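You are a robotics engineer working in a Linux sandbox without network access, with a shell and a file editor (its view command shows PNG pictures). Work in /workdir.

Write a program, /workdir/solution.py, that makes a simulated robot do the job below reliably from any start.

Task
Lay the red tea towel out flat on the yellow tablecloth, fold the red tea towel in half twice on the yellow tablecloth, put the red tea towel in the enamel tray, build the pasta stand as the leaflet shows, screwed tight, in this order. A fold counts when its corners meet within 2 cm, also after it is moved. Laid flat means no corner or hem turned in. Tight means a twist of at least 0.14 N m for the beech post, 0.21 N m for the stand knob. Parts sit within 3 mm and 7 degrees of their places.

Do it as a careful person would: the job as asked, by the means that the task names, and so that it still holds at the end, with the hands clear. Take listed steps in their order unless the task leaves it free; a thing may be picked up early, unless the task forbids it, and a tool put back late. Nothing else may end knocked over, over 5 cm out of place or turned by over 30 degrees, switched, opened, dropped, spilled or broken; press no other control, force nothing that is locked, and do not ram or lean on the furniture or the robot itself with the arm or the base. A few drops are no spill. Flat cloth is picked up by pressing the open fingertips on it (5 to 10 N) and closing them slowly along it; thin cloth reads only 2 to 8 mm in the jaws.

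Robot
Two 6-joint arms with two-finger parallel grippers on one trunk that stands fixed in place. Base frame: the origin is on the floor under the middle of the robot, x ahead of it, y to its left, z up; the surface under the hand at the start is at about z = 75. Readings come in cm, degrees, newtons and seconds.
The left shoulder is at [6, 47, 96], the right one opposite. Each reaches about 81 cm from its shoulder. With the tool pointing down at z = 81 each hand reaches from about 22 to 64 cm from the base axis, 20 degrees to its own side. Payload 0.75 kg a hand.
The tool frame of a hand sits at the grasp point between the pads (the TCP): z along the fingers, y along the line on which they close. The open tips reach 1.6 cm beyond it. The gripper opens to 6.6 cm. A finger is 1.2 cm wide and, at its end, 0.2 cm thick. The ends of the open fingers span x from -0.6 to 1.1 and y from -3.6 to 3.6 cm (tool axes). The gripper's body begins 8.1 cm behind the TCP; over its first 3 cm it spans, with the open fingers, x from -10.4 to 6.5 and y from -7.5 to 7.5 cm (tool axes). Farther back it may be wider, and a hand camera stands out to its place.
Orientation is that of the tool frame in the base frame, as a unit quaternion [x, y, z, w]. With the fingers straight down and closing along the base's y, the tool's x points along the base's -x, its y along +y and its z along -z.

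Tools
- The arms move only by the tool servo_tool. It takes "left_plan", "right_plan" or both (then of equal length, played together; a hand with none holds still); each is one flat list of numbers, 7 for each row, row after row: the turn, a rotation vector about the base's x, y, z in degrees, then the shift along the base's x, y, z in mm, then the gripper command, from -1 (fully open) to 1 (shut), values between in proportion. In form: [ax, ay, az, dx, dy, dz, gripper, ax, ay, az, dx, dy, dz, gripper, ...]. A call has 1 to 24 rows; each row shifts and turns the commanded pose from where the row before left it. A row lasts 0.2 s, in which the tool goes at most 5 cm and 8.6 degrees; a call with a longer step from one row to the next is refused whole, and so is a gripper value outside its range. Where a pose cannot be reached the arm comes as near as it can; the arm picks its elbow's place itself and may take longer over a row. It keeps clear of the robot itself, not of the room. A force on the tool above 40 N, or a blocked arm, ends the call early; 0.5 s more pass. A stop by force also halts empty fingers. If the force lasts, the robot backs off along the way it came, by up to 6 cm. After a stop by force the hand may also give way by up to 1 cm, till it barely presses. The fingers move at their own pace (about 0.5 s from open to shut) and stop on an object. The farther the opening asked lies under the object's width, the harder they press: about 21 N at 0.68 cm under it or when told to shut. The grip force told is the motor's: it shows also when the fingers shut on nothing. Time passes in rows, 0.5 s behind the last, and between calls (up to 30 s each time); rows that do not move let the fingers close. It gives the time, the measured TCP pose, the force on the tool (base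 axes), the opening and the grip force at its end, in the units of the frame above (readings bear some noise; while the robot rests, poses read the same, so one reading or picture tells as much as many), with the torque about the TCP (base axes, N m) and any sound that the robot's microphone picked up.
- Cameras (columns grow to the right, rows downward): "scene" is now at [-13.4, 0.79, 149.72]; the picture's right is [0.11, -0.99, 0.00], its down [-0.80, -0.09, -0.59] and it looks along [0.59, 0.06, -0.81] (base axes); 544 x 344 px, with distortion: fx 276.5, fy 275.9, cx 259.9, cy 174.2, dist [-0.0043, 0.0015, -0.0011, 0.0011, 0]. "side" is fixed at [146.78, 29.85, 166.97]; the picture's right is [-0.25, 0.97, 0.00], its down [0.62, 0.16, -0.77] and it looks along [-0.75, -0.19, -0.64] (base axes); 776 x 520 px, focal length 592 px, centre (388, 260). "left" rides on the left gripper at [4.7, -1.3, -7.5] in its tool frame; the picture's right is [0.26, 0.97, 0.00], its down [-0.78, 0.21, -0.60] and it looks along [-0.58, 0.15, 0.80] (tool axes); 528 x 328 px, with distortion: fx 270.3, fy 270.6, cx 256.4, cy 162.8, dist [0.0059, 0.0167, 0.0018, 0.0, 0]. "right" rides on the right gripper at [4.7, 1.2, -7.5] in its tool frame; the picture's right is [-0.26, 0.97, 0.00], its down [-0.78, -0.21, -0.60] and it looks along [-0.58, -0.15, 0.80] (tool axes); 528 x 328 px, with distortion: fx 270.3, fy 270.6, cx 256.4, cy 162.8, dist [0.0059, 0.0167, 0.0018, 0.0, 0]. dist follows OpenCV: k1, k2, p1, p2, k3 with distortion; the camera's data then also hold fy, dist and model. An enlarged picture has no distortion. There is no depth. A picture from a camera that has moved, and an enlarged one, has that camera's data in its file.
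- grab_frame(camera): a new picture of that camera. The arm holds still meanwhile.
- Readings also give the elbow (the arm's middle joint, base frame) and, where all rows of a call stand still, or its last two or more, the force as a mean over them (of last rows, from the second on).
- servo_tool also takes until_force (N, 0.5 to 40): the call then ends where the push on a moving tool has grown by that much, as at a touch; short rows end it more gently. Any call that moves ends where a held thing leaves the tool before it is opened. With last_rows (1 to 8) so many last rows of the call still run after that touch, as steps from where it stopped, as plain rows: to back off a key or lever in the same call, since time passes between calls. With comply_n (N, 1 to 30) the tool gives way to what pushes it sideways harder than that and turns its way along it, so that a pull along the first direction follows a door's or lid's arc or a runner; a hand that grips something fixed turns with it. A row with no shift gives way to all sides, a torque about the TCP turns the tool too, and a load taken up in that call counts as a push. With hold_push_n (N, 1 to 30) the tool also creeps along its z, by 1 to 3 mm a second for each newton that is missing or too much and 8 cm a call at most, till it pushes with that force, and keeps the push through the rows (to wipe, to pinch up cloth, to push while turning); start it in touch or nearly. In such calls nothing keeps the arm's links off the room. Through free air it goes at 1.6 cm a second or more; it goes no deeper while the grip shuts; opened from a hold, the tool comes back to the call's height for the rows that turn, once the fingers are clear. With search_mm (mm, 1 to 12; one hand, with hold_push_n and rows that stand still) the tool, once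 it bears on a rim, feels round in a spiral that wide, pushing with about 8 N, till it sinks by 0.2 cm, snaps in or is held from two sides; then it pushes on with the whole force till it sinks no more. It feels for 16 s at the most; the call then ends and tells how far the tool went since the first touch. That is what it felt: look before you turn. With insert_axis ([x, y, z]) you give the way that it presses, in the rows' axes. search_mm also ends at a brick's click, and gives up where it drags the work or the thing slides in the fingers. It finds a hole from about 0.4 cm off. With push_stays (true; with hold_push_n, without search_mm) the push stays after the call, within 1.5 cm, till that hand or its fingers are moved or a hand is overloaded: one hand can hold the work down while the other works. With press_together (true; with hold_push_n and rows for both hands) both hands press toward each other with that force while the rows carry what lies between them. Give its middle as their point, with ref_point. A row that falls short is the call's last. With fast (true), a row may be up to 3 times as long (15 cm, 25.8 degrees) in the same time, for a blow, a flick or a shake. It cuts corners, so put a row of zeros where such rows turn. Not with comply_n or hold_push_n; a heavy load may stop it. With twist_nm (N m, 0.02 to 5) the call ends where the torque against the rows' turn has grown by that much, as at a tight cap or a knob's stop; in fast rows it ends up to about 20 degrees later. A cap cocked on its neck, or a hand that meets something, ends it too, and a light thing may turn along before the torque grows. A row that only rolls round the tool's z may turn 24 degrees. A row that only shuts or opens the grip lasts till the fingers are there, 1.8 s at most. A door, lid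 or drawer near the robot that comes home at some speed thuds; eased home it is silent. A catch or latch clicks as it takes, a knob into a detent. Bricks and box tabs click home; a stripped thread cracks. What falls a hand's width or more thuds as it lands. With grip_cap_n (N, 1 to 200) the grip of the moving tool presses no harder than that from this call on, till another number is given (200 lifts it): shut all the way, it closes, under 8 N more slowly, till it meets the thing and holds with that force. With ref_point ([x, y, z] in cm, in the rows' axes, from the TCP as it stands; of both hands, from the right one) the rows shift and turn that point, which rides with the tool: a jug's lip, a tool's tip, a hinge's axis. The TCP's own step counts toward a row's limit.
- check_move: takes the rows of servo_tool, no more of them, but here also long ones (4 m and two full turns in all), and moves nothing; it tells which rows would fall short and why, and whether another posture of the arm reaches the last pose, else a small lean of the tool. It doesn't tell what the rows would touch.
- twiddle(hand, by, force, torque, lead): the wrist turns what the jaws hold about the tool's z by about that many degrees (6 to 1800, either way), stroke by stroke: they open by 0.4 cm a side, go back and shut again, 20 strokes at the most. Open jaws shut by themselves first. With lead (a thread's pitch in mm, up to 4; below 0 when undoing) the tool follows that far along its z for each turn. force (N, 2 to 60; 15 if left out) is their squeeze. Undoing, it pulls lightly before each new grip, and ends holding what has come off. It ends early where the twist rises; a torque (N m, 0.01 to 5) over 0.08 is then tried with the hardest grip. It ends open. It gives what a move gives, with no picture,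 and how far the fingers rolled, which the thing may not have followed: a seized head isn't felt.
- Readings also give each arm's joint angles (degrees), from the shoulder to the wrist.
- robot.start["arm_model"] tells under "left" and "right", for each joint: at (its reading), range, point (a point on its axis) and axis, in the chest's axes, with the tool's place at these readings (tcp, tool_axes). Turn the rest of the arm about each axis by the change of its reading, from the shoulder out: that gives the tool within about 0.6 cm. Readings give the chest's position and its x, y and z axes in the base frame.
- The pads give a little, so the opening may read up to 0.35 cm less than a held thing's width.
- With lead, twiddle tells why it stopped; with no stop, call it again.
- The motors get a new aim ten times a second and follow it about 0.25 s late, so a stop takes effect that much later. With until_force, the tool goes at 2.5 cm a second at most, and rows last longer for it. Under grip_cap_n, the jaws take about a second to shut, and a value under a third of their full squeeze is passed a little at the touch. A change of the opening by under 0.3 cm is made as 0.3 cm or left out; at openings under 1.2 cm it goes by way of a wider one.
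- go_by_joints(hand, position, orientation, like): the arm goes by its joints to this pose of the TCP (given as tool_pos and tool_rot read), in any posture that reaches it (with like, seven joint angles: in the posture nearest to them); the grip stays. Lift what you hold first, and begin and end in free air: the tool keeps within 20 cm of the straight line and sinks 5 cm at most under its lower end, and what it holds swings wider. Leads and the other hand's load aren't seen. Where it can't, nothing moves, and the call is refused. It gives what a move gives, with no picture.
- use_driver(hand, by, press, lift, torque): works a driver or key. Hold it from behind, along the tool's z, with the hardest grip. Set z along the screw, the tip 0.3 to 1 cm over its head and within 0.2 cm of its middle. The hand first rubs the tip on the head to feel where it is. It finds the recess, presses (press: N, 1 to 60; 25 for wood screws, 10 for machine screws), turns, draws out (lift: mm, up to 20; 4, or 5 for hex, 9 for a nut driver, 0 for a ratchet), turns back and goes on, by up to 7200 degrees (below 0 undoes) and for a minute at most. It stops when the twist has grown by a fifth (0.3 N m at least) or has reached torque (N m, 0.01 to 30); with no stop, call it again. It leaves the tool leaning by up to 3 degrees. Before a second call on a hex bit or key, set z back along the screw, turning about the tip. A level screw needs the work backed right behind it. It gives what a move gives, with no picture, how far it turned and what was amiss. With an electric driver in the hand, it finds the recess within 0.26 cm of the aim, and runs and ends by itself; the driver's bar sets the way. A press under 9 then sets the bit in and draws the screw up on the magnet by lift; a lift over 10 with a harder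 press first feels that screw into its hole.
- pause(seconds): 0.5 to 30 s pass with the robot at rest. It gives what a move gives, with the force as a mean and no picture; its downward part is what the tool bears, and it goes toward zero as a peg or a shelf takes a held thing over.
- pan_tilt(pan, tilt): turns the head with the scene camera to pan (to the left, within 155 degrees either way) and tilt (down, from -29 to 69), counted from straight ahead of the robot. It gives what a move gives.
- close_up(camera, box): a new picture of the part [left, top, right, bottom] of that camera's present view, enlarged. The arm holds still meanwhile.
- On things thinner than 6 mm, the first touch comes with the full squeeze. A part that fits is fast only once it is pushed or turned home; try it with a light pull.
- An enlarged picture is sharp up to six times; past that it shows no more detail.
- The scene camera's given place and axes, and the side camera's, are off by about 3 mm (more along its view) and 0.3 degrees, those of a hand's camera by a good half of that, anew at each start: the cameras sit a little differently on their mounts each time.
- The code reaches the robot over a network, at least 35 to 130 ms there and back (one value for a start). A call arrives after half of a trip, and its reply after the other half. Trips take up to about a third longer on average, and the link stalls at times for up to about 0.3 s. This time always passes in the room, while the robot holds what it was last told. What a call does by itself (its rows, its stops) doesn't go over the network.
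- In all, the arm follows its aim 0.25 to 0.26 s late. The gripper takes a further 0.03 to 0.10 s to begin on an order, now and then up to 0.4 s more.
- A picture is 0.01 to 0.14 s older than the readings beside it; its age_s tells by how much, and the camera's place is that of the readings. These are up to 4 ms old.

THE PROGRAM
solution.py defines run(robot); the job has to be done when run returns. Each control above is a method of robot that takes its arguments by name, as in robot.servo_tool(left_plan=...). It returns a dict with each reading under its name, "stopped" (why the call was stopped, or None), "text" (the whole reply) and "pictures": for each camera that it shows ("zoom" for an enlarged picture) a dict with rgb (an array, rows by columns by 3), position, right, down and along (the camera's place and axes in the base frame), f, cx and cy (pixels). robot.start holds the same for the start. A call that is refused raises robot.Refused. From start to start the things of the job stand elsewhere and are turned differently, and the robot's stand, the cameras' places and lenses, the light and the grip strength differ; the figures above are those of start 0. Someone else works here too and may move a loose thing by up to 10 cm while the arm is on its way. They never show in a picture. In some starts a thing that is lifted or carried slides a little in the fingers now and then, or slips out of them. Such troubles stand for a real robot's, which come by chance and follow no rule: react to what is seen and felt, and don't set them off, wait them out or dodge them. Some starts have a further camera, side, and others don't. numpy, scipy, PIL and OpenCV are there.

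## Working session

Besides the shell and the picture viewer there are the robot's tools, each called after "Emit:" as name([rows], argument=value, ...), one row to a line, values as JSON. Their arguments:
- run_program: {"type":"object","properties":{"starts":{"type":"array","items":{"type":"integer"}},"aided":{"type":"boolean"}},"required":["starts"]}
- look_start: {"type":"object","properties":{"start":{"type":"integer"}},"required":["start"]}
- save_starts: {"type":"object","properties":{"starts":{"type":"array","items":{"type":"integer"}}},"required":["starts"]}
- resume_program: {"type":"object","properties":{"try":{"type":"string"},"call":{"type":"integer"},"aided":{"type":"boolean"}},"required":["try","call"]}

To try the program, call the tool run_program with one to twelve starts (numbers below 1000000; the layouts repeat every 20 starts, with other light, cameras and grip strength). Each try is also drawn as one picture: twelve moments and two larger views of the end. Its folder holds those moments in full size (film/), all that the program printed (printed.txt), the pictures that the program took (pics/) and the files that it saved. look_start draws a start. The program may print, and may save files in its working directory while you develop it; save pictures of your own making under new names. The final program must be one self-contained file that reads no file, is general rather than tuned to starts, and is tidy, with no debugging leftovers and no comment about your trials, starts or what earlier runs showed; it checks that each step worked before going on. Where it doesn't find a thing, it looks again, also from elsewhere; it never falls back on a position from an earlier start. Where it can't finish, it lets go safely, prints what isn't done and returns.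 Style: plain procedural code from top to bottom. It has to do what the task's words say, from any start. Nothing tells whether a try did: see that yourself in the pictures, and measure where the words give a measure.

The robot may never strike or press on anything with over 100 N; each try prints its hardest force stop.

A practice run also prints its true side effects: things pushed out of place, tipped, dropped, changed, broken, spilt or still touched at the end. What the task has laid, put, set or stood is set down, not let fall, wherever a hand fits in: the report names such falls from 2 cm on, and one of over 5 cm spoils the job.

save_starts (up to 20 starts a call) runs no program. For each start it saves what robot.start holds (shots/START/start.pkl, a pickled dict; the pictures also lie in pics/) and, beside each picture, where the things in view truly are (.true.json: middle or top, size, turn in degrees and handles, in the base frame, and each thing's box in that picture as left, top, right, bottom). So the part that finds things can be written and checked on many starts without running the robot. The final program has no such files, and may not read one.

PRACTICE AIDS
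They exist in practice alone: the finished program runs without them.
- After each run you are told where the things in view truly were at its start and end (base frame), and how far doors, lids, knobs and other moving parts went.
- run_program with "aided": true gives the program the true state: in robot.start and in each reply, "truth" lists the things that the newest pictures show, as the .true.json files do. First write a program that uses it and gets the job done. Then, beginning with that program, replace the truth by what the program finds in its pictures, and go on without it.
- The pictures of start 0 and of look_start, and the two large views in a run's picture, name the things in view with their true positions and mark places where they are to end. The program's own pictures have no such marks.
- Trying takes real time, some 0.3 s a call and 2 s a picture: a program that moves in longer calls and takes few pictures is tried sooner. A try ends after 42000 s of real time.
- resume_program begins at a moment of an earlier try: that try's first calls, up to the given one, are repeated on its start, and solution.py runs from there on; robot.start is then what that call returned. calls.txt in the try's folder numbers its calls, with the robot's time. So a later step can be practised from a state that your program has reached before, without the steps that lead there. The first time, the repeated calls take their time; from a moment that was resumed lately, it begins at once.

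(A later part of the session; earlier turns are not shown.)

View /workdir/tmp/m.png

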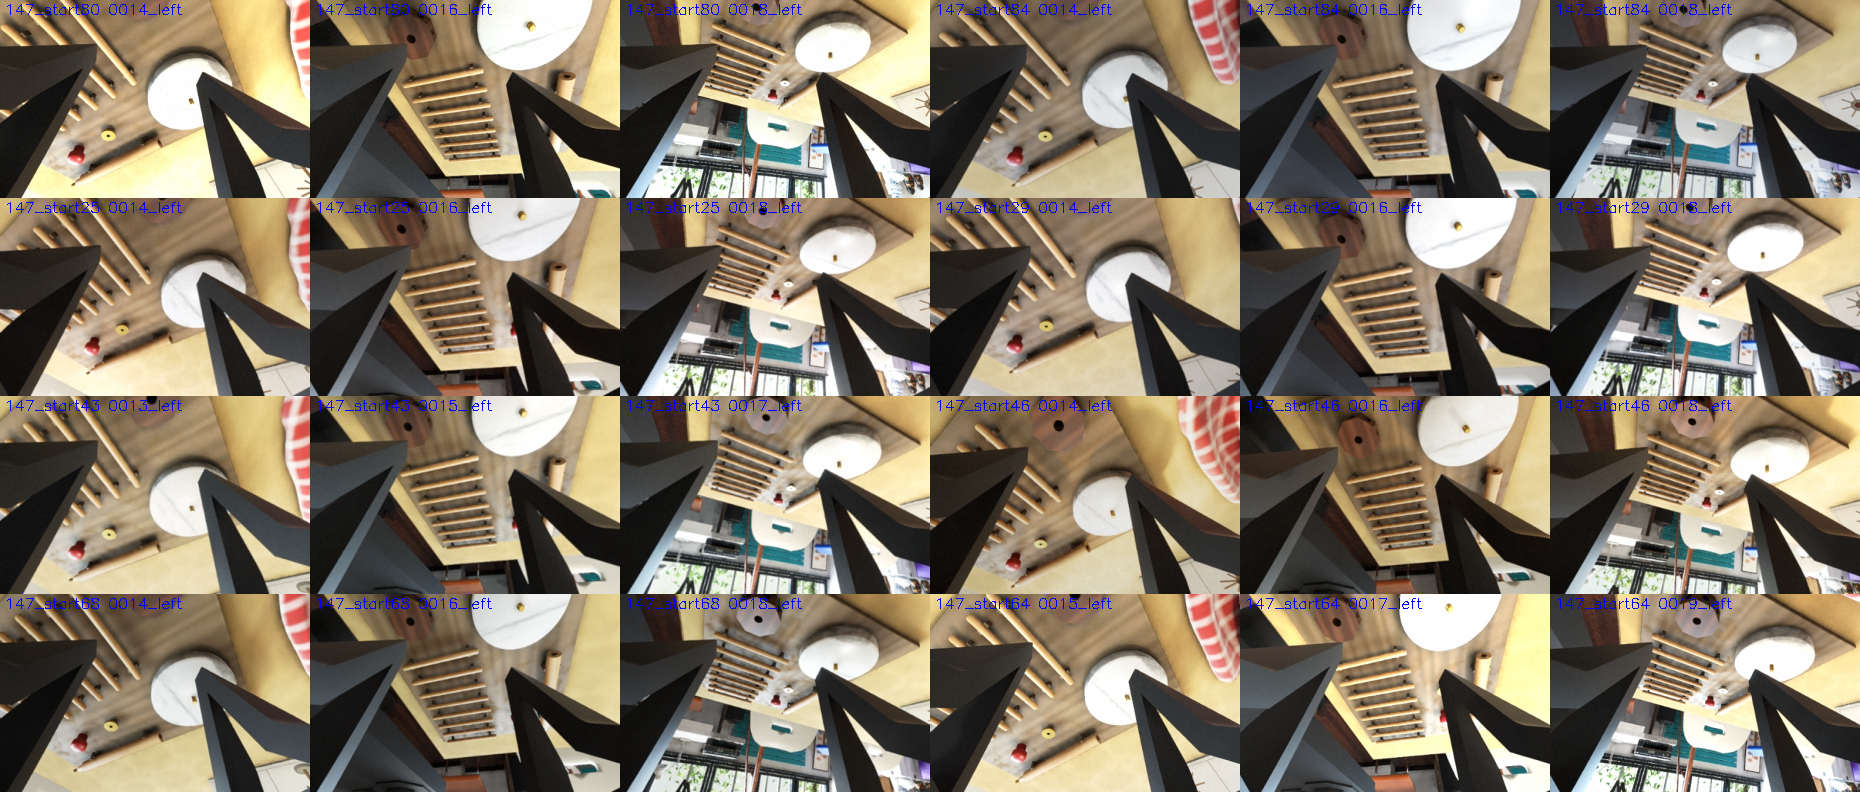

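```bash
cd /workdir && ls && wc -l src/*.py
```

```text
bs.py
build.py
fc.sh
fl.sh
fq.sh
fs.sh
lg.sh
mk.sh
pics
runs
shots
solution.py
src
st.sh
start0
tl.sh
tmp
    93 src/_e.py
   146 src/cloth.py
   417 src/core.py
    58 src/dev.py
    34 src/e1.py
    30 src/e10.py
    36 src/e11.py
    31 src/e12.py
    25 src/e13.py
    21 src/e14.py
    37 src/e15.py
    42 src/e16.py
    22 src/e17.py
    49 src/e18.py
    43 src/e19.py
    28 src/e2.py
    27 src/e20.py
    26 src/e21.py
     5 src/e22.py
    14 src/e23.py
     7 src/e24.py
     9 src/e25.py
     5 src/e26.py
    17 src/e27.py
     8 src/e28.py
    11 src/e29.py
    33 src/e3.py
    15 src/e30.py
    16 src/e31.py
     6 src/e32.py
    20 src/e33.py
     8 src/e34.py
    15 src/e35.py
     4 src/e36.py
     7 src/e37.py
    71 src/e38.py
    12 src/e39.py
    40 src/e4.py
     5 src/e40.py
    11 src/e41.py
     8 src/e42.py
    15 src/e43.py
     4 src/e44.py
     7 src/e45.py
     8 src/e46.py
     6 src/e47.py
    18 src/e48.py
    24 src/e49.py
    71 src/e5.py
    26 src/e50.py
    23 src/e51.py
    34 src/e52.py
    19 src/e53.py
     8 src/e54.py
     8 src/e55.py
     9 src/e56.py
    18 src/e57.py
    15 src/e58.py
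    56 src/e6.py
    24 src/e7.py
    23 src/e8.py
    25 src/e9.py
    35 src/exp1.py
    26 src/exp2.py
    41 src/main.py
   222 src/parts.py
    13 src/s1.py
     5 src/s10.py
     8 src/s2.py
    27 src/s3.py
     8 src/s4.py
    16 src/s5.py
    14 src/s6.py
    44 src/s7.py
    11 src/s8.py
    10 src/s9.py
   597 src/stand.py
     5 src/t1.py
    15 src/t2.py
   681 src/towel.py
   355 src/vision.py
    78 src/x.py
  4164 total
```

```bash
cd /workdir && cat src/towel.py
```

```text
# ---------------------------------------------------------------- handling the towel

FINGERTIP = vec(0.35, 0, TIP)
INSET = 1.6  # how far from its ends an edge is held
BITE = {1: 4.7, 2: 5.0}
LEAD = {1: 0.0, 2: 0.8}
ASKEW = -6
SQUEEZE = 8  # N; a harder grip snags the cloth


def fingertips(hand, point, height, yaw, tilt=None):
    """The tool pose with the fingertips at that height over point, closing across yaw; the fingers lean only as far as the reach asks.

    With a tilt, the hand is tipped away from the robot by that, or by as much as keeps it clear of the robot.
    """
    point = at_height(point, TABLE + height)
    out = bearing(point - shoulder(hand))
    toward = out + wrap(yaw - out, 180) * (height < 1 or tilt is not None)
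    least = 3 * max(height - 38, 0) - 3 * max(21 - apart(point, shoulder(hand)), 0) * (1 < height < 15 and tilt is None)
    tipped = LEVEL if tilt is None else rot((0, np.clip(6 * (26.3 - point[0]), tilt, 32), 0))
    for lean in range(32 if hand == "right" and height < 1 else int(least), 84, 2):
        R = tipped @ rot(lean * heading(toward - 90)) @ tool(yaw)
        if norm(point - R @ (FINGERTIP + 20 * UP) - shoulder(hand)) < REACH - np.clip(1.7 - height / 12, 1, 1.5):
            break
    return point - R @ FINGERTIP, R


def tips(hand):
    p, R = pose(hand)
    return p + R @ FINGERTIP


def yaw_of(hand):
    return bearing(pose(hand)[1][:, 1]) - 90


def on_table(x, y):
    """A place on the tablecloth, counted from the table's edge and from the board with the stand's parts."""
    return vec(S["edge"] + x, S["board"] + y, TABLE)


def hover(goals, opening):
    """Brings the fingertips to just above the towel, {hand: the pose 0.7 cm over it}, and makes sure that it still lies as last seen."""
    goals = {hand: (p - 0.7 * at_height(R[:, 2], 0), R) for hand, (p, R) in goals.items()}
    travel({hand: (p + 4 * UP, R) for hand, (p, R) in goals.items()}, TABLE + 8, opening=opening)
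    need(not vacated(S["towel"]), "the towel has been moved")
    reach(goals, 0.5, 2.0)


def bear(plans, push, **options):
    """Plays rows, {hand: rows}, while the fingertips keep up a push on the cloth."""
    stopped = call("servo_tool", **{hand + "_plan": rows for hand, rows in plans.items()}, hold_push_n=push, insert_axis=[0, 0, -1], **options)["stopped"]
    hs('bear')
    for hand in plans:
        pushed(hand, -UP)
    return not stopped


def press(slopes, push):
    """Presses the open fingertips on the cloth, and turns each hand till its closing line has its slope, {hand: degrees}."""
    for k in range(4):
        lines = {hand: pose(hand)[1][:, 1] for hand in slopes}
        turns = {hand: turn_onto(y, unit(at_height(y, 0)) + np.radians(slopes[hand]) * UP) for hand, y in lines.items()}
        if k and all(norm(rotvec(turns[hand])) < 0.4 and S["force"][hand][2] > 0.7 * push for hand in slopes):
            break
        bear({hand: row((ORIGIN, LEVEL), (ORIGIN, turn), S["grip"][hand], 8 / max(norm(rotvec(turn)), 8)) + still([S["grip"][hand]] * (2 if k else 4))
              for hand, turn in turns.items()}, push, push_stays=True)


def close_along(drifts, push, gentle, lead):
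    """Shuts the pressed fingers slowly, those of the gentle hands with less force; each hand goes along by its drift for each cm that they shut."""
    for _ in range(3):
        start = max(S["opening"][hand] for hand in drifts)
        openings = [start, *np.arange(start - 0.55, 1.2, -0.55), 0]
        plans = {hand: [row((ORIGIN, LEVEL), ((a - max(b, 0.6) + 2 * lead * (a == start)) * drift, LEVEL), max(b, 1.25 * (hand in gentle)))
                        for a, b in zip(openings, openings[1:])] for hand, drift in drifts.items()}
        if bear({hand: sum(rows, []) + [0.0] * 6 + rows[-1][6:] for hand, rows in plans.items()}, push):
            break
    if gentle:
        bear({hand: still([0] * 3) for hand in gentle}, 1.5, grip_cap_n=SQUEEZE)
    S["grip"].update(dict.fromkeys(drifts, 0))


def unjam(hands):
    """Cloth that stands crosswise keeps the jaws from gripping; it falls in line when they open a little and shut again."""
    for _ in range(2):
        jammed = [hand for hand in hands if S["opening"][hand] > 0.45 + angle(pose(hand)[1][:, 2], -UP) / 120]
        if jammed:
            bear({hand: still([2.2, 0]) for hand in jammed}, 5)


def closing_along(way, point, hand):
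    """The yaw at which a hand's jaws close along a way at that point."""
    return bearing(way) + (90 if angle(way, heading(bearing(point - shoulder(hand)) - 60)) < 130 else -90)


def gather(edges, layers=1, gentle=(), bite=5.4, lead=0.0):
    """Takes the cloth by its edge, {hand: (point, the way inward)}: one finger pins it that far in, and the other sweeps the edge up to that."""
    goals, slopes, gap = {}, {}, min(OPEN - bite, 1.3)
    for hand, (point, inward) in edges.items():
        goals[hand] = fingertips(hand, point + (bite - gap) / 2 * inward, 0.7, closing_along(inward, point, max(edges)))
        slopes[hand] = max(0.8 * layers - 0.3, 0) * np.sign(goals[hand][1][:, 1] @ inward)
    hover(goals, bite + gap)
    press(slopes, 7)
    hs("pressed"); peek(layers == 2)
    close_along({hand: inward / 2 for hand, (_, inward) in edges.items()}, 7, gentle, lead)
    need(min(S["opening"][hand] for hand in edges) > 0.15, "a hand did not get hold of the towel")


def rub(points, yaw, tilt=None):
    """Takes the pressed fingertips to their points, {hand: point}."""
    goals = {hand: fingertips(hand, point, 0.7, yaw, tilt) for hand, point in points.items()}
    follow(lines({hand: [(p + (tips(hand)[2] - TABLE - 0.7) * UP, R)] for hand, (p, R) in goals.items()}, 0.9),
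           rest=0, hold_push_n=4, insert_axis=[0, 0, -1], push_stays=True)
    for hand in points:
        pushed(hand, -UP)


def stroke(path, turn=0.0):
    """The left hand presses its shut fingertips on the towel and slides it along the path, turning with it."""
    yaws = bearing(path[0] - shoulder("left")) + turn * np.linspace(-0.5, 0.5, len(path))
    hover({"left": fingertips("left", path[0], 0.7, yaws[0])}, 0)
    bear({"left": still([0] * 5)}, 4, push_stays=True)
    for point, yaw in [*zip(path[1:], yaws[1:]), (path[-1], yaws[-1])]:
        if apart(point, tips("left")) > 0.7:
            rub({"left": point}, yaw)
            hs('stroked')
    rise(["left"], TABLE + 5, rest=0)


def let_go(*hands, width=5.0):
    S["grip"].update(dict.fromkeys(hands, width))
    call("servo_tool", **{hand + "_plan": still([width]) for hand in hands}, grip_cap_n=200)


def aside(*hands):
    """Takes hands just out of the scene camera's view of the towel."""
    spots = dict(left=(vec(25, 13, -3), tool(25)), right=(vec(20, 35, -3), tool(70)))
    goals = {hand: (shoulder(hand) + p, R) for hand, (p, R) in spots.items() if hand in hands and norm(shoulder(hand) + p - pose(hand)[0]) > 3}
    if goals:
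        travel(goals, TABLE + 9, 4.7)


def let_down():
    """Sets down on the table what the hands may still hold of the towel, and takes them aside."""
    heights = {hand: tips(hand)[2] - TABLE for hand in HANDS if S["grip"][hand] == 0 and S["opening"][hand] > 0.08}
    if max(heights.values(), default=0) > 4.5:
        aside(*(hand for hand in HANDS if hand not in heights))
        by = (on_table(8, 11) - tips(max(heights))) * (max(heights.values()) > 12)
        carry({hand: [fingertips(hand, tips(hand) + by, h, yaw_of(hand)) for h in (height, 3)] for hand, height in heights.items()}, 3)
    if heights:
        let_go(*heights)
    aside(*HANDS)


def see_table():
    return look("scene", box_corners((20, 68), (4, 62), (TABLE,)))


def vacated(outline):
    """Whether bare tablecloth now shows within the outline of a thing."""
    bare = table_map(see_table(), outline[0, 2])["bare"]
    within = cv2.erode(filled(cells(outline), bare).astype(np.uint8), disc(0.6))
    log('vacated', within[bare].sum() * CELL ** 2)
    return within[bare].sum() * CELL ** 2 > 12


def towel_in(pic):
    """The towel's outline and middle, its corners counter-clockwise from the near right one, and the most that is missing of their tips."""
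    shown = table_map(pic)["towel"].astype(np.uint8)
    outline = S["towel"] = places(largest(shown))
    need(len(outline) > 100, "the towel is not to be seen")
    corners = places(four_corners(cells(outline)))
    corners, cut = sharp_corners(outline, np.roll(corners, -np.argmin(corners[:, 0] + corners[:, 1]), 0))
    middle = places(cv2.minMaxLoc(cv2.distanceTransform(shown, cv2.DIST_L2, 3))[3][::-1])
    tw('seen', corners)
    return dict(pic=pic, outline=outline, middle=middle, corners=corners, cut=cut)


def see_towel():
    let_down()
    return towel_in(see_table())


def see_tray():
    let_down()
    tray = tray_in(see_table())
    if not tray:
        park()
        tray = tray_in(look("scene", box_corners((20, 75), (25, 76), (TABLE,))))
    log('tray', tray)
    need(tray, "the tray is not to be seen")
    return tray


def area_in(outline):
    return cv2.contourArea(outline[:, :2].astype(np.float32))


def same_place(tray, other, within):
    return apart(tray[0], other[0]) < within and abs(wrap(tray[1] - other[1], 180)) < 5 * within


def move_tray(goal):
    """Slides the tray by its wall to the goal, turning it where it is farthest from the board, and notes where it first stood."""
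    tray = see_tray()
    if not same_place(tray, goal, 2):
        middle, yaw = min(tray, goal, key=lambda at: at[0][1])
        clear = vec(middle[0], 0.3 * middle[1] + 0.7 * max(tray[0][1], goal[0][1]), TABLE), yaw
        steps = zip(*([*np.linspace(a, b, 5), *np.linspace(b, c, 5)[1:]] for a, b, c in zip(tray, clear, goal)))
        (p, R), *path = [(at_height(middle + heading(yaw + 90) * TRAY[1] / 2, TABLE + RIM + 0.3), tool(yaw)) for middle, yaw in steps]
        travel({"left": (p + 4 * UP, R)}, TABLE + 10, opening=3.4)
        need(not vacated(rectangle(tray[0] + RIM * UP, tray[1], TRAY)), "the tray has been moved")
        reach({"left": (p, R)}, step=1.5)
        S.setdefault("home", tray)
        grip("left", 0)
        carry({"left": path}, 1.2)
        let_go("left", width=3)
        need(same_place(see_tray(), goal, 2), "the tray did not come along")


def both(steps, step=2.5, exact=False, tilt=None, **options):
    """Both hands carry the towel; each step gives the places of the right and the left fingertips."""
    paths = {hand: [fingertips(hand, pair[k], pair[k][2] - TABLE, bearing(pair[1] - pair[0]) + S["twist"][hand], tilt) for pair in steps]
             for k, hand in enumerate(("right", "left"))}
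    need(carry(paths, step, **options), "the towel slipped from a hand")
    for _ in range(2 * exact):
        hs('  exact?')
        paths = {hand: path[-1:] for hand, path in paths.items() if norm(pose(hand)[0] - path[-1][0]) > 0.4}
        need(not paths or carry(paths, 1.0), "the towel slipped from a hand")


def both_tips():
    return np.array([tips("right"), tips("left")])


def raised(pair, x, height):
    """Two places on the table, moved ahead by x and lifted to height; either may differ between the two."""
    return np.c_[pair[:, 0] + x, pair[:, 1], np.zeros(2) + TABLE + height]


def take_edge(towel, inset):
    """Both hands gather the near edge and lift it; the left end may be rolled in, and is taken gently, that far from its side."""
    corners = towel["corners"]
    v = unit(corners[3] - corners[0])
    u = np.cross(v, UP)
    ahead, beside = (towel["outline"] - corners[0]) @ u, (towel["outline"] - corners[0]) @ v
    right = corners[0] + (INSET + beside[(abs(ahead - 5.4) < 1) & (beside < 4)].max(initial=0)) * v
    gather(dict(right=(right, u), left=(corners[3] - inset * v, u)), 1, ["left"])
    unjam(["right"])
    hs('pinched')
    S["twist"] = {hand: wrap(yaw_of(hand) - bearing(tips("left") - tips("right"))) for hand in HANDS}
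    held, back = both_tips(), min(both_tips()[:, 0].min() - S["edge"] - 0.5, 7)
    both([raised(held, -0.5, 1.5)], 1.2, rest=0)
    both([raised(held, -back / 2, 4.5), raised(held, -back, 6)], 1.2, True)


def level_pair(x, y, span):
    return np.array([on_table(x, y), on_table(x, y + span)])


def spread(most):
    """Moves the left hand away from the right one till both feel the pull of the edge between them; returns the span at which it is just taut."""
    way, felt, pull = unit(at_height(tips("left") - tips("right"), 0)), [], np.zeros(2)
    while apart(tips("left"), tips("right")) < most and (pull < (2, 1.2)).any():
        need(not shift("left", 1.0 * way)["stopped"] and min(S["opening"].values()) > 0.08, "the towel slipped from a hand")
        felt.append(vec(S["force"]["right"] @ way, -S["force"]["left"] @ way))
        pull = felt[-1] - np.median(felt[:-1] or felt, 0)
        hs('spread')
    return apart(tips("left"), tips("right")) - max(pull.min(), 0) / 8 + 0.1


# ---------------------------------------------------------------- laying flat and folding

FLING = ((10, 0.8, 37.5), (20, 1.6, 37.5), (25, 2, 37.2), (25, 2, 34.5), (22, 2, 27), (18, 2, 20), (13, 2, 14), (9, 2, 9), (5, 1.5, 5.5), (1.5, 1.5, 4), (-2, 1.5, 3.8))
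TURN = ((27.4, 28), (33.5, 25.3), (37.3, 21), (37.5, 16))


def is_flat(towel):
    short = np.tile(TOWEL, 2) - sides_of(towel["corners"])
    log('flat?', short, towel["cut"], area_in(towel["outline"]) / np.prod(TOWEL))
    return towel["cut"] < 1.2 and short.max() < 2.2 and area_in(towel["outline"]) > 0.9 * np.prod(TOWEL)


def lies_along(towel):
    """Whether the towel lies at about its full length, with a short edge toward the robot."""
    corners = towel["corners"]
    return (sides_of(corners) > (29.5, 0, 25, 11)).all() and abs(bearing(corners[1] - corners[0])) < 45


def tip_of(towel, way):
    """The point of the towel that lies farthest that way, and the way inward from it."""
    outline = towel["outline"]
    tip = outline[np.argmax(outline @ way)]
    return tip, unit(outline[abs(np.linalg.norm(outline - tip, axis=1) - 5) < 1].mean(0) - tip)


def draw_out(by):
    """Lifts the towel by what the left hand holds and lays it down trailing, that far off its usual place; returns the tip that hung lowest."""
    held, yaw, start = tips("left"), yaw_of("left"), on_table(-1.5, 8) + by
    up = [(held, 3, yaw), (0.7 * held + 0.3 * start, 25, yaw), (0.2 * held + 0.8 * start, 46, 90), (start, 46, 90)]
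    for way in (up, [(start + run * heading(8), 46 - 0.9 * run, 100) for run in (23, 47)]):
        need(carry({"left": [fingertips("left", *at) for at in way]}, rest=4), "the towel slipped from the hand")
    hs('rope')
    return tip_of(towel_in(see_table()), heading(190))


def take_diagonal(towel):
    """Gets two opposite corners out of a heap: what hangs lowest is a corner, and what hangs lowest from a corner is the opposite one."""
    way, by, goal = heading(np.random.uniform(-60, 20)), ORIGIN, on_table(4, 2)
    gather(dict(left=(towel["middle"] - 2.4 * way, way)), 0, HANDS, 5.7)
    for k in range(7):
        tip, inward = draw_out(by)
        if k == 0 or apart(tip, tips("left")) < 36 + 4 * (S["opening"]["left"] > 0.33):
< truncated lines 317-381 >
... stroke(inside_corner(corners, 0) + np.array([ORIGIN, goal - corners[0]]), -np.clip(bearing(corners[1] - corners[0]), -35, 35))
        else:
            return towel
    raise Failed("the towel is not where both hands reach it")


def lay_flat():
    """Shakes the towel out by its near edge; if that is not free, or six such shakes have not helped, by two corners."""
    towel = see_towel()
    if not (lies_along(towel) and is_flat(towel)):
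        S["shakes"] = (S.get("shakes", 0) + 1) % 7 * lies_along(towel)
        if S["shakes"]:
            take_edge(bring_near(), 4.2 if S["shakes"] in (3, 5) else 2.2)
        else:
            take_corners(towel)
        fling_out()
        towel = see_towel()
        need(lies_along(towel) and is_flat(towel), "the towel does not lie flat")
    checkpoint('flat')
    return towel


def slide(corners, goal, turn):
    """Strokes the towel till its far right corner is at goal; the fingers press where that also turns it by about that much."""
    middle, best = corners.mean(0), (np.inf, None)
    inner = np.array([inside_corner(corners, k) for k in range(4)])
    for start in np.linspace(np.linspace(inner[0], inner[1], 17), np.linspace(inner[3], inner[2], 17), 25).reshape(-1, 3):
        end, arm = goal + rot(turn * UP) @ (start - corners[1]), start - middle
        off = np.radians(wrap(bearing(end - start) - bearing(arm)))
        turned = off - 2 * np.arctan(np.tan(off / 2) * np.exp(-norm(end - start) * norm(arm) / (norm(arm) ** 2 + (0.29 * apart(*corners[::2])) ** 2)))
        ahead = ((corners - start) @ unit(end - start)).max()
        cost = abs(np.degrees(turned) - turn) + 0.7 * max(ahead - 12, 0) + 0.05 * ahead + max(apart(start, shoulder("left")) - 55, 0)
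        if end[0] > S["edge"] + 2.2 and cost < best[0]:
            best = cost, [start, end]
    log("slide", turn, best[0], *np.ravel(best[1] or [])[[0, 1, 3, 4]])
    need(best[1], "the towel cannot be slid into place")
    stroke(best[1], np.clip(turn, -35, 35))


def push_out(length):
    """Slides the towel out over the table's edge, a little askew, till the right hand reaches its far edge; returns what is seen of it then."""
    for _ in range(6):
        towel = see_towel()
        corners = towel["corners"]
        yaw = bearing(corners[2] - corners[1]) - 90
        centre = shoulder("right") + 2.3 * heading(yaw) + 11 * heading(yaw + 90)
        goal = on_table(0, 0.9)
        goal[0] = min(centre[0] + np.sqrt(max((REACH - 2.3) ** 2 - (goal[1] - centre[1]) ** 2, 0)), S["edge"] + 0.7 * length)
        lying = (goal[0] - S["edge"] + (corners[2, 0] - corners[1, 0]) / 2) / heading(yaw)[0]
        log('out', yaw, goal, lying / length, apart(corners[1], centre))
        if abs(yaw + 3) > 9 or corners[1, 0] > goal[0] + (17 if lying > 0.46 * length else 5):
            slide(corners, on_table(np.clip(corners[1, 0] - S["edge"] - 11, 0.78 * length, length + 2), 0.9), ASKEW - yaw)
        elif corners[1, 0] > goal[0] + 5:
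            slide(corners, goal - vec(0.3, 0.7, 0), np.clip(ASKEW - yaw, -4, 0))
        elif apart(corners[1], centre) > REACH - 1.3 or corners[1, 1] < S["board"]:
            stroke(inside_corner(corners, 1) + np.array([ORIGIN, goal - corners[1]]))
        else:
            return towel
    raise Failed("the towel is not where both hands reach it")


def sides_at(towel, back):
    """Where the towel's right and left side are, that far from its far edge."""
    corners, outline = towel["corners"], towel["outline"]
    v = unit(corners[2] - corners[1])
    across = outline[abs((outline - corners[1]) @ np.cross(UP, v) - back) < 1]
    right = (across - corners[1:3].mean(0)) @ v < 0
    need(right.any() and not right.all(), "the towel's sides are not to be seen")
    return np.array([across[right].mean(0), across[~right].mean(0)])


def take_far_edge(towel, length, layers):
    """Both hands gather the far edge at its ends and draw the near end up onto the table by it; returns the span between them."""
    corners = towel["corners"]
    v = unit(corners[2] - corners[1])
    inward = np.cross(UP, v)
    pair = corners[1] + np.outer((sides_at(towel, 3) - corners[1]) @ v + vec(INSET, -2 * INSET), v)
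    for point in pair:
        point += inward * (((towel["outline"] - point) @ inward)[abs((towel["outline"] - point) @ v) < 0.7].min() - 0.1)
    log('planned', pair[:, :2].ravel())
    gather(dict(right=(pair[0], inward), left=(pair[1], inward)), layers, bite=BITE[layers], lead=LEAD[layers])
    hs('shut'); peek(layers == 2)
    if layers == 1:
        unjam(HANDS)
    else:
        follow(lines({hand: [(pose(hand)[0] + 0.5 * UP, pose(hand)[1])] for hand in HANDS}, 0.13))
        hs('bear'); peek(True)
    hs('pinched'); tw('pinched'); log('lean', angle(pose('right')[1][:, 2], -UP))
    S["twist"] = dict.fromkeys(HANDS, 0)
    span = min(apart(*pair), (tips("left") - tips("right")) @ v + 0.3)
    pair = level_pair(0, INSET + 1.2, span)
    both([raised(both_tips(), 0.5, 1.5), raised(both_tips(), 2, 5), raised(pair, 0.85 * length - 1.8, 0.2 * length + 5.4)], 1.2, True)
    both([raised(pair, length / 2 + 6, 0.32 * length)], 1.2)
    S['span'] = span; checkpoint('drawn%d' % layers)
    return span


def near_corners():
    """The corners of the end that trails from the hands."""
    outline = towel_in(see_table())["outline"]
    return np.array([outline[outline @ way < (outline @ way).min() + 0.15].mean(0) - 0.2 * way for way in (heading(40), heading(-45))])


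def lower_half(pair):
    """How far the towel's near edge and its crease lie ahead of two places, or None."""
    m, v = table_map(see_table()), unit(pair[1] - pair[0])
    u, beside = np.cross(v, UP), np.arange(-2, apart(*pair) + 3, 0.3)
    found = []
    for ahead, beyond in ((np.arange(4, -7, -0.1), ~m["towel"]), (np.arange(8, 25, 0.1), m["bare"])):
        grid = cells(pair[0] + beside[:, None, None] * v + ahead[:, None] * u)[..., ::-1]
        towel, beyond = (sample(mask.astype(np.float32), grid) > 0.5 for mask in (m["towel"], beyond))
        rows, steps = np.nonzero(towel[:, :-18] & towel[:, 10:-8] & ~towel[:, 11:-7] & beyond[:, 14:-4] & beyond[:, 18:])
        if len(rows) < 12:
            return None
        line = least_squares(lambda c: np.polyval(c, beside[rows]) - ahead[steps + 10], (0, 0), loss="soft_l1", f_scale=0.2).x
        found.append(np.polyval(line, (0, apart(*pair))))
    return found


def swing_over(span, length, aside_by, tilt, spare):
    """Carries the edge that the hands hold over the end that trails from them, anew with a wider or narrower swing till the crease is at half the length."""
    near = near_corners()
    hs('drawn'); tw('drawn'); errs('drawn'); log('near', near[:, :2].ravel(), 'span', span)
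    v = unit(near[1] - near[0])
    pair, u = near[1] - np.outer(2 * INSET + aside_by + vec(span, 0), v), np.cross(v, UP)
    radii = length / 2 - 6.5 + 1.5 * spare
    for _ in range(3):
        arc = [(length / 2 - radii * heading(a)[0], np.maximum((radii - 0.8) * heading(a)[1], 1.6)) for a in (85, 62, 40, 20, 0)]
        both([raised(pair + np.outer(along, u), 0, height) for along, height in arc], 1.2, True, tilt)
        edge, crease = lower_half(pair) or (np.zeros(2), length / 2 - spare)
        pair = pair + np.outer(edge, u)
        excess = crease + spare - edge - length / 2
        log('SWING', radii, 'edge', edge, 'excess', excess, 'along', (both_tips() - pair) @ u)
        if (abs(excess) < (0.7, 0.45)).all():
            break
        radii = np.clip(length / 2 - (both_tips() - pair) @ u + np.where(excess > 0, 1.7, 1.3) * excess, length / 2 - 9, length / 2 - 2)
    hs('low'); tw('low')
    let_go(*HANDS, width=3.2)


def turn_out_hem():
    """The edge that was held lies rolled up; it unrolls when both hands slide the folded towel out over the table's edge and back."""
    for _ in range(4):
        towel = see_towel()
        errs('released'); checkpoint('released')
        corners, sides = towel["corners"], sides_at(towel, 3.5)
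        pair = sides + np.outer((2.3, -0.13 * apart(*sides)), unit(sides[1] - sides[0]))
        if apart(pair[0], shoulder("right")) < REACH + 10.8:
            break
        stroke(inside_corner(corners, 0) + np.array([ORIGIN, on_table(0.8, 1.2) - corners[0]]))
    hover({hand: fingertips(hand, point, 0.7, 90) for hand, point in zip(("right", "left"), pair)}, 0)
    bear({hand: still([0] * 5) for hand in HANDS}, 4, push_stays=True)
    errs('pressed')
    for x in (1.3, 14.5):
        rub(dict(zip(("right", "left"), level_pair(x, 3.8, apart(*pair) + 0.7))), 90, 0)
        hs('slid'); tw('slid')
    rise(HANDS, TABLE + 5, rest=0)


def measures(towel, *size, within=2.5):
    """The towel, which has to have that length and width."""
    log('sides', sides_of(towel["corners"]), towel["cut"], area_in(towel["outline"]) / np.prod(size)); errs('now')
    need(abs(sides_of(towel["corners"]) - np.tile(size, 2)).max() < within, "the towel does not lie evenly")
    return towel


def even_up(corner, yaw, wide=5.0, by=2.2, slope=5, skew=15, inset=0.1):
    """The outer layer has the longest way round the crease and ends short: one finger pins what shows beyond it, and the other draws it up to that."""
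    way, v, floor = heading(yaw + skew), heading(yaw - 90), corner[2] - TABLE
    pin = corner + 4 * v
    travel({"left": fingertips("left", pin + 1 * way, floor + 4, yaw - 90 + skew, 0)}, TABLE + 8, opening=wide)
    red = places(np.argwhere(table_map(look("left"), corner[2] + 0.3)["red"]), corner[2])
    red = red[(np.linalg.norm(red - pin, axis=1) < 8) & (red[:, 0] > S["edge"] + 1)]
    need(len(red) > 100, "the towel's corners are not to be seen")
    pin = pin + (np.percentile((red - pin) @ v, 1.5) + 4) * v
    pin = pin + (np.percentile(((red - pin) @ heading(yaw))[abs((red - pin) @ v) < 1.7], 1.5) + inset) * way
    log('pin', pin, 'centre', pin + (wide / 2 + 0.15) * way); errs('BEFORE'); tw('before')
    for height in (2.5, 0.6):
        reach({"left": fingertips("left", pin + (wide / 2 + 0.15) * way, floor + height, yaw - 90 + skew, -slope)}, 0.3, 1.5)
    hs('down')
    press({"left": slope}, 6)
    hs('pressed')
    S["grip"]["left"] = wide - by
    bear({"left": sum((row((ORIGIN, LEVEL), (-by / 8 * way, LEVEL), wide - by * k / 4) for k in range(1, 5)), [])}, 6)
    hs('pinched')
    shift("left", 2.5 * UP + 0.6 * way, rest=0)
    errs('JOGGED')


def fold_once():
    """Lays the towel's far half over its near one."""
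    length, width = TOWEL
    measures(see_towel(), length, width)
    swing_over(take_far_edge(push_out(length), length, 1) - 0.4, length, 0.5, -20, vec(0.6, 0.9))
    turn_out_hem()


def fold_again():
    """Folds the doubled towel in half; the outer layer has the longer way round the crease."""
    length, width = TOWEL[1], TOWEL[0] / 2
    measures(see_towel(), length, width)
    swing_over(take_far_edge(push_out(length), length, 2), length, -0.5, 9, vec(0.5, 0.5))
    turn_out_hem()


def turn_round():
    """Drags the once folded towel round by the left end of its crease, till its right side faces the robot."""
    corners = measures(see_towel(), TOWEL[0] / 2, TOWEL[1], within=4.5)["corners"]
    stroke([inside_corner(corners, 2), *(on_table(*at) for at in TURN)], -60)


def pat(corner, inward):
    """Presses down a corner that a grip has left curled up."""
    yaw, floor = bearing(corner - shoulder("left")), corner[2] - TABLE
    travel({"left": fingertips("left", corner + 3 * inward, floor + 3.5, yaw, 0)}, TABLE + 8, opening=0, rest=0)
    for far in (2.6, 1.5):
        carry({"left": [fingertips("left", corner + at * inward, floor + height, yaw, 0) for at, height in ((far + 0.5, 2), (far, 0.9))]}, 1.0, 0)
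        bear({"left": still([0] * 3)}, 3)
        hs('pat')
    rise(["left"], TABLE + 5, rest=0)
    errs('PATTED')


def pat_corners(*which):
    corners = see_towel()["corners"]
    for k in which:
        pat(corners[k], unit(inside_corner(corners, k) - corners[k]))


def even_up_on_table():
    corners = measures(see_towel(), TOWEL[1] / 2, TOWEL[0] / 2)["corners"]
    for _ in range(2):
        even_up(corners[3], bearing(corners[2] - corners[1]) - 90)


def even_up_in_tray():
    middle, yaw = see_tray()
    for _ in range(3):
        even_up(middle - 7 * heading(yaw - 90) + 9.5 * heading(yaw) + 0.4 * UP, yaw - 90)


def line_up_tray():
    """Brings the tray's long side up to the crease of the folded towel."""
    corners = measures(see_towel(), TOWEL[1] / 2, TOWEL[0] / 2)["corners"]
    move_tray((vec(corners[:, 0].max() + 4 + TRAY[1] / 2, max(corners[1:3, 1].mean(), S["board"] + TRAY[0] / 2 + 1), TABLE), 90))


def draw_into_tray(bite=5.7, high=6, end=3.3):
    """Gathers the folded towel by the middle of its crease and draws it in over the rim."""
    corners, (middle, yaw) = see_towel()["corners"], see_tray()
    out, ahead = np.cross(unit(corners[2] - corners[1]), UP), heading(yaw - 90)
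    errs('START')
    gather({"left": (corners[1:3].mean(0), -out)}, 4, bite=bite, lead=0.8)
    hs('pinched')
    unjam(["left"])
    hs('pinched'); errs('GATHERED')
    start, held = tips("left"), yaw_of("left")
    turned = held + wrap(bearing(ahead) - bearing(out))
    up = [(start + 0.5 * out, 2, held), (middle - 15 * ahead, high, turned)]
    over = [(middle + by * ahead, height, turned) for by, height in ((-5, high), (end - 1.5, high - 1.5), (end, 2.4))]
    for path in (up, over):
        need(carry({"left": [fingertips("left", *at) for at in path]}, 1.2), "the towel slipped from the hand")
        hs('carried'); tw('carried'); errs('CARRIED')
    let_go("left", width=2.6)
    shift("left", 2.5 * ahead + (TABLE + 2.2 - tips("left")[2]) * UP, step=1.0, rest=0)
    hs('pushed'); errs('PUSHED'); tw('pushed')
    middle, yaw = see_tray()
    outline = places(largest(table_map(see_table(), TABLE + 1)["towel"]))
    tw('in'); errs('IN'); sz('in', middle, 13); log(abs((outline - middle) @ rot(yaw * UP)).max(0))
    need(len(outline) and (abs((outline - middle) @ rot(yaw * UP))[:, :2] < vec(*TRAY) / 2 + 1.8).all(), "the towel is not in the tray")


def fold_and_stow():
    attempt(lay_flat, tries=8)
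    attempt(fold_once)
    checkpoint('fold1')
    attempt(turn_round)
    attempt(pat_corners, 2, 3)
    checkpoint('turned')
    attempt(fold_again)
    checkpoint('fold2')
    attempt(even_up_on_table)
    attempt(line_up_tray)
    checkpoint('lined')
    attempt(draw_into_tray)
    checkpoint('in')
    attempt(even_up_in_tray)


def tidy_towel():
    """Slides the tray aside to make room for the towel's steps, and back after them."""
    let_down()
    S["edge"], S["board"] = free_area(table_map(see_table(), TABLE))
    log('edge', S["edge"], S["board"])
    attempt(move_tray, (on_table(24, TOWEL[1] + 10.7 + TRAY[1] / 2), 0))
    try:
        attempt(fold_and_stow, tries=2)
    finally:
        if "home" in S:
            attempt(move_tray, S["home"])
    checkpoint('towel'); errs('END')
```

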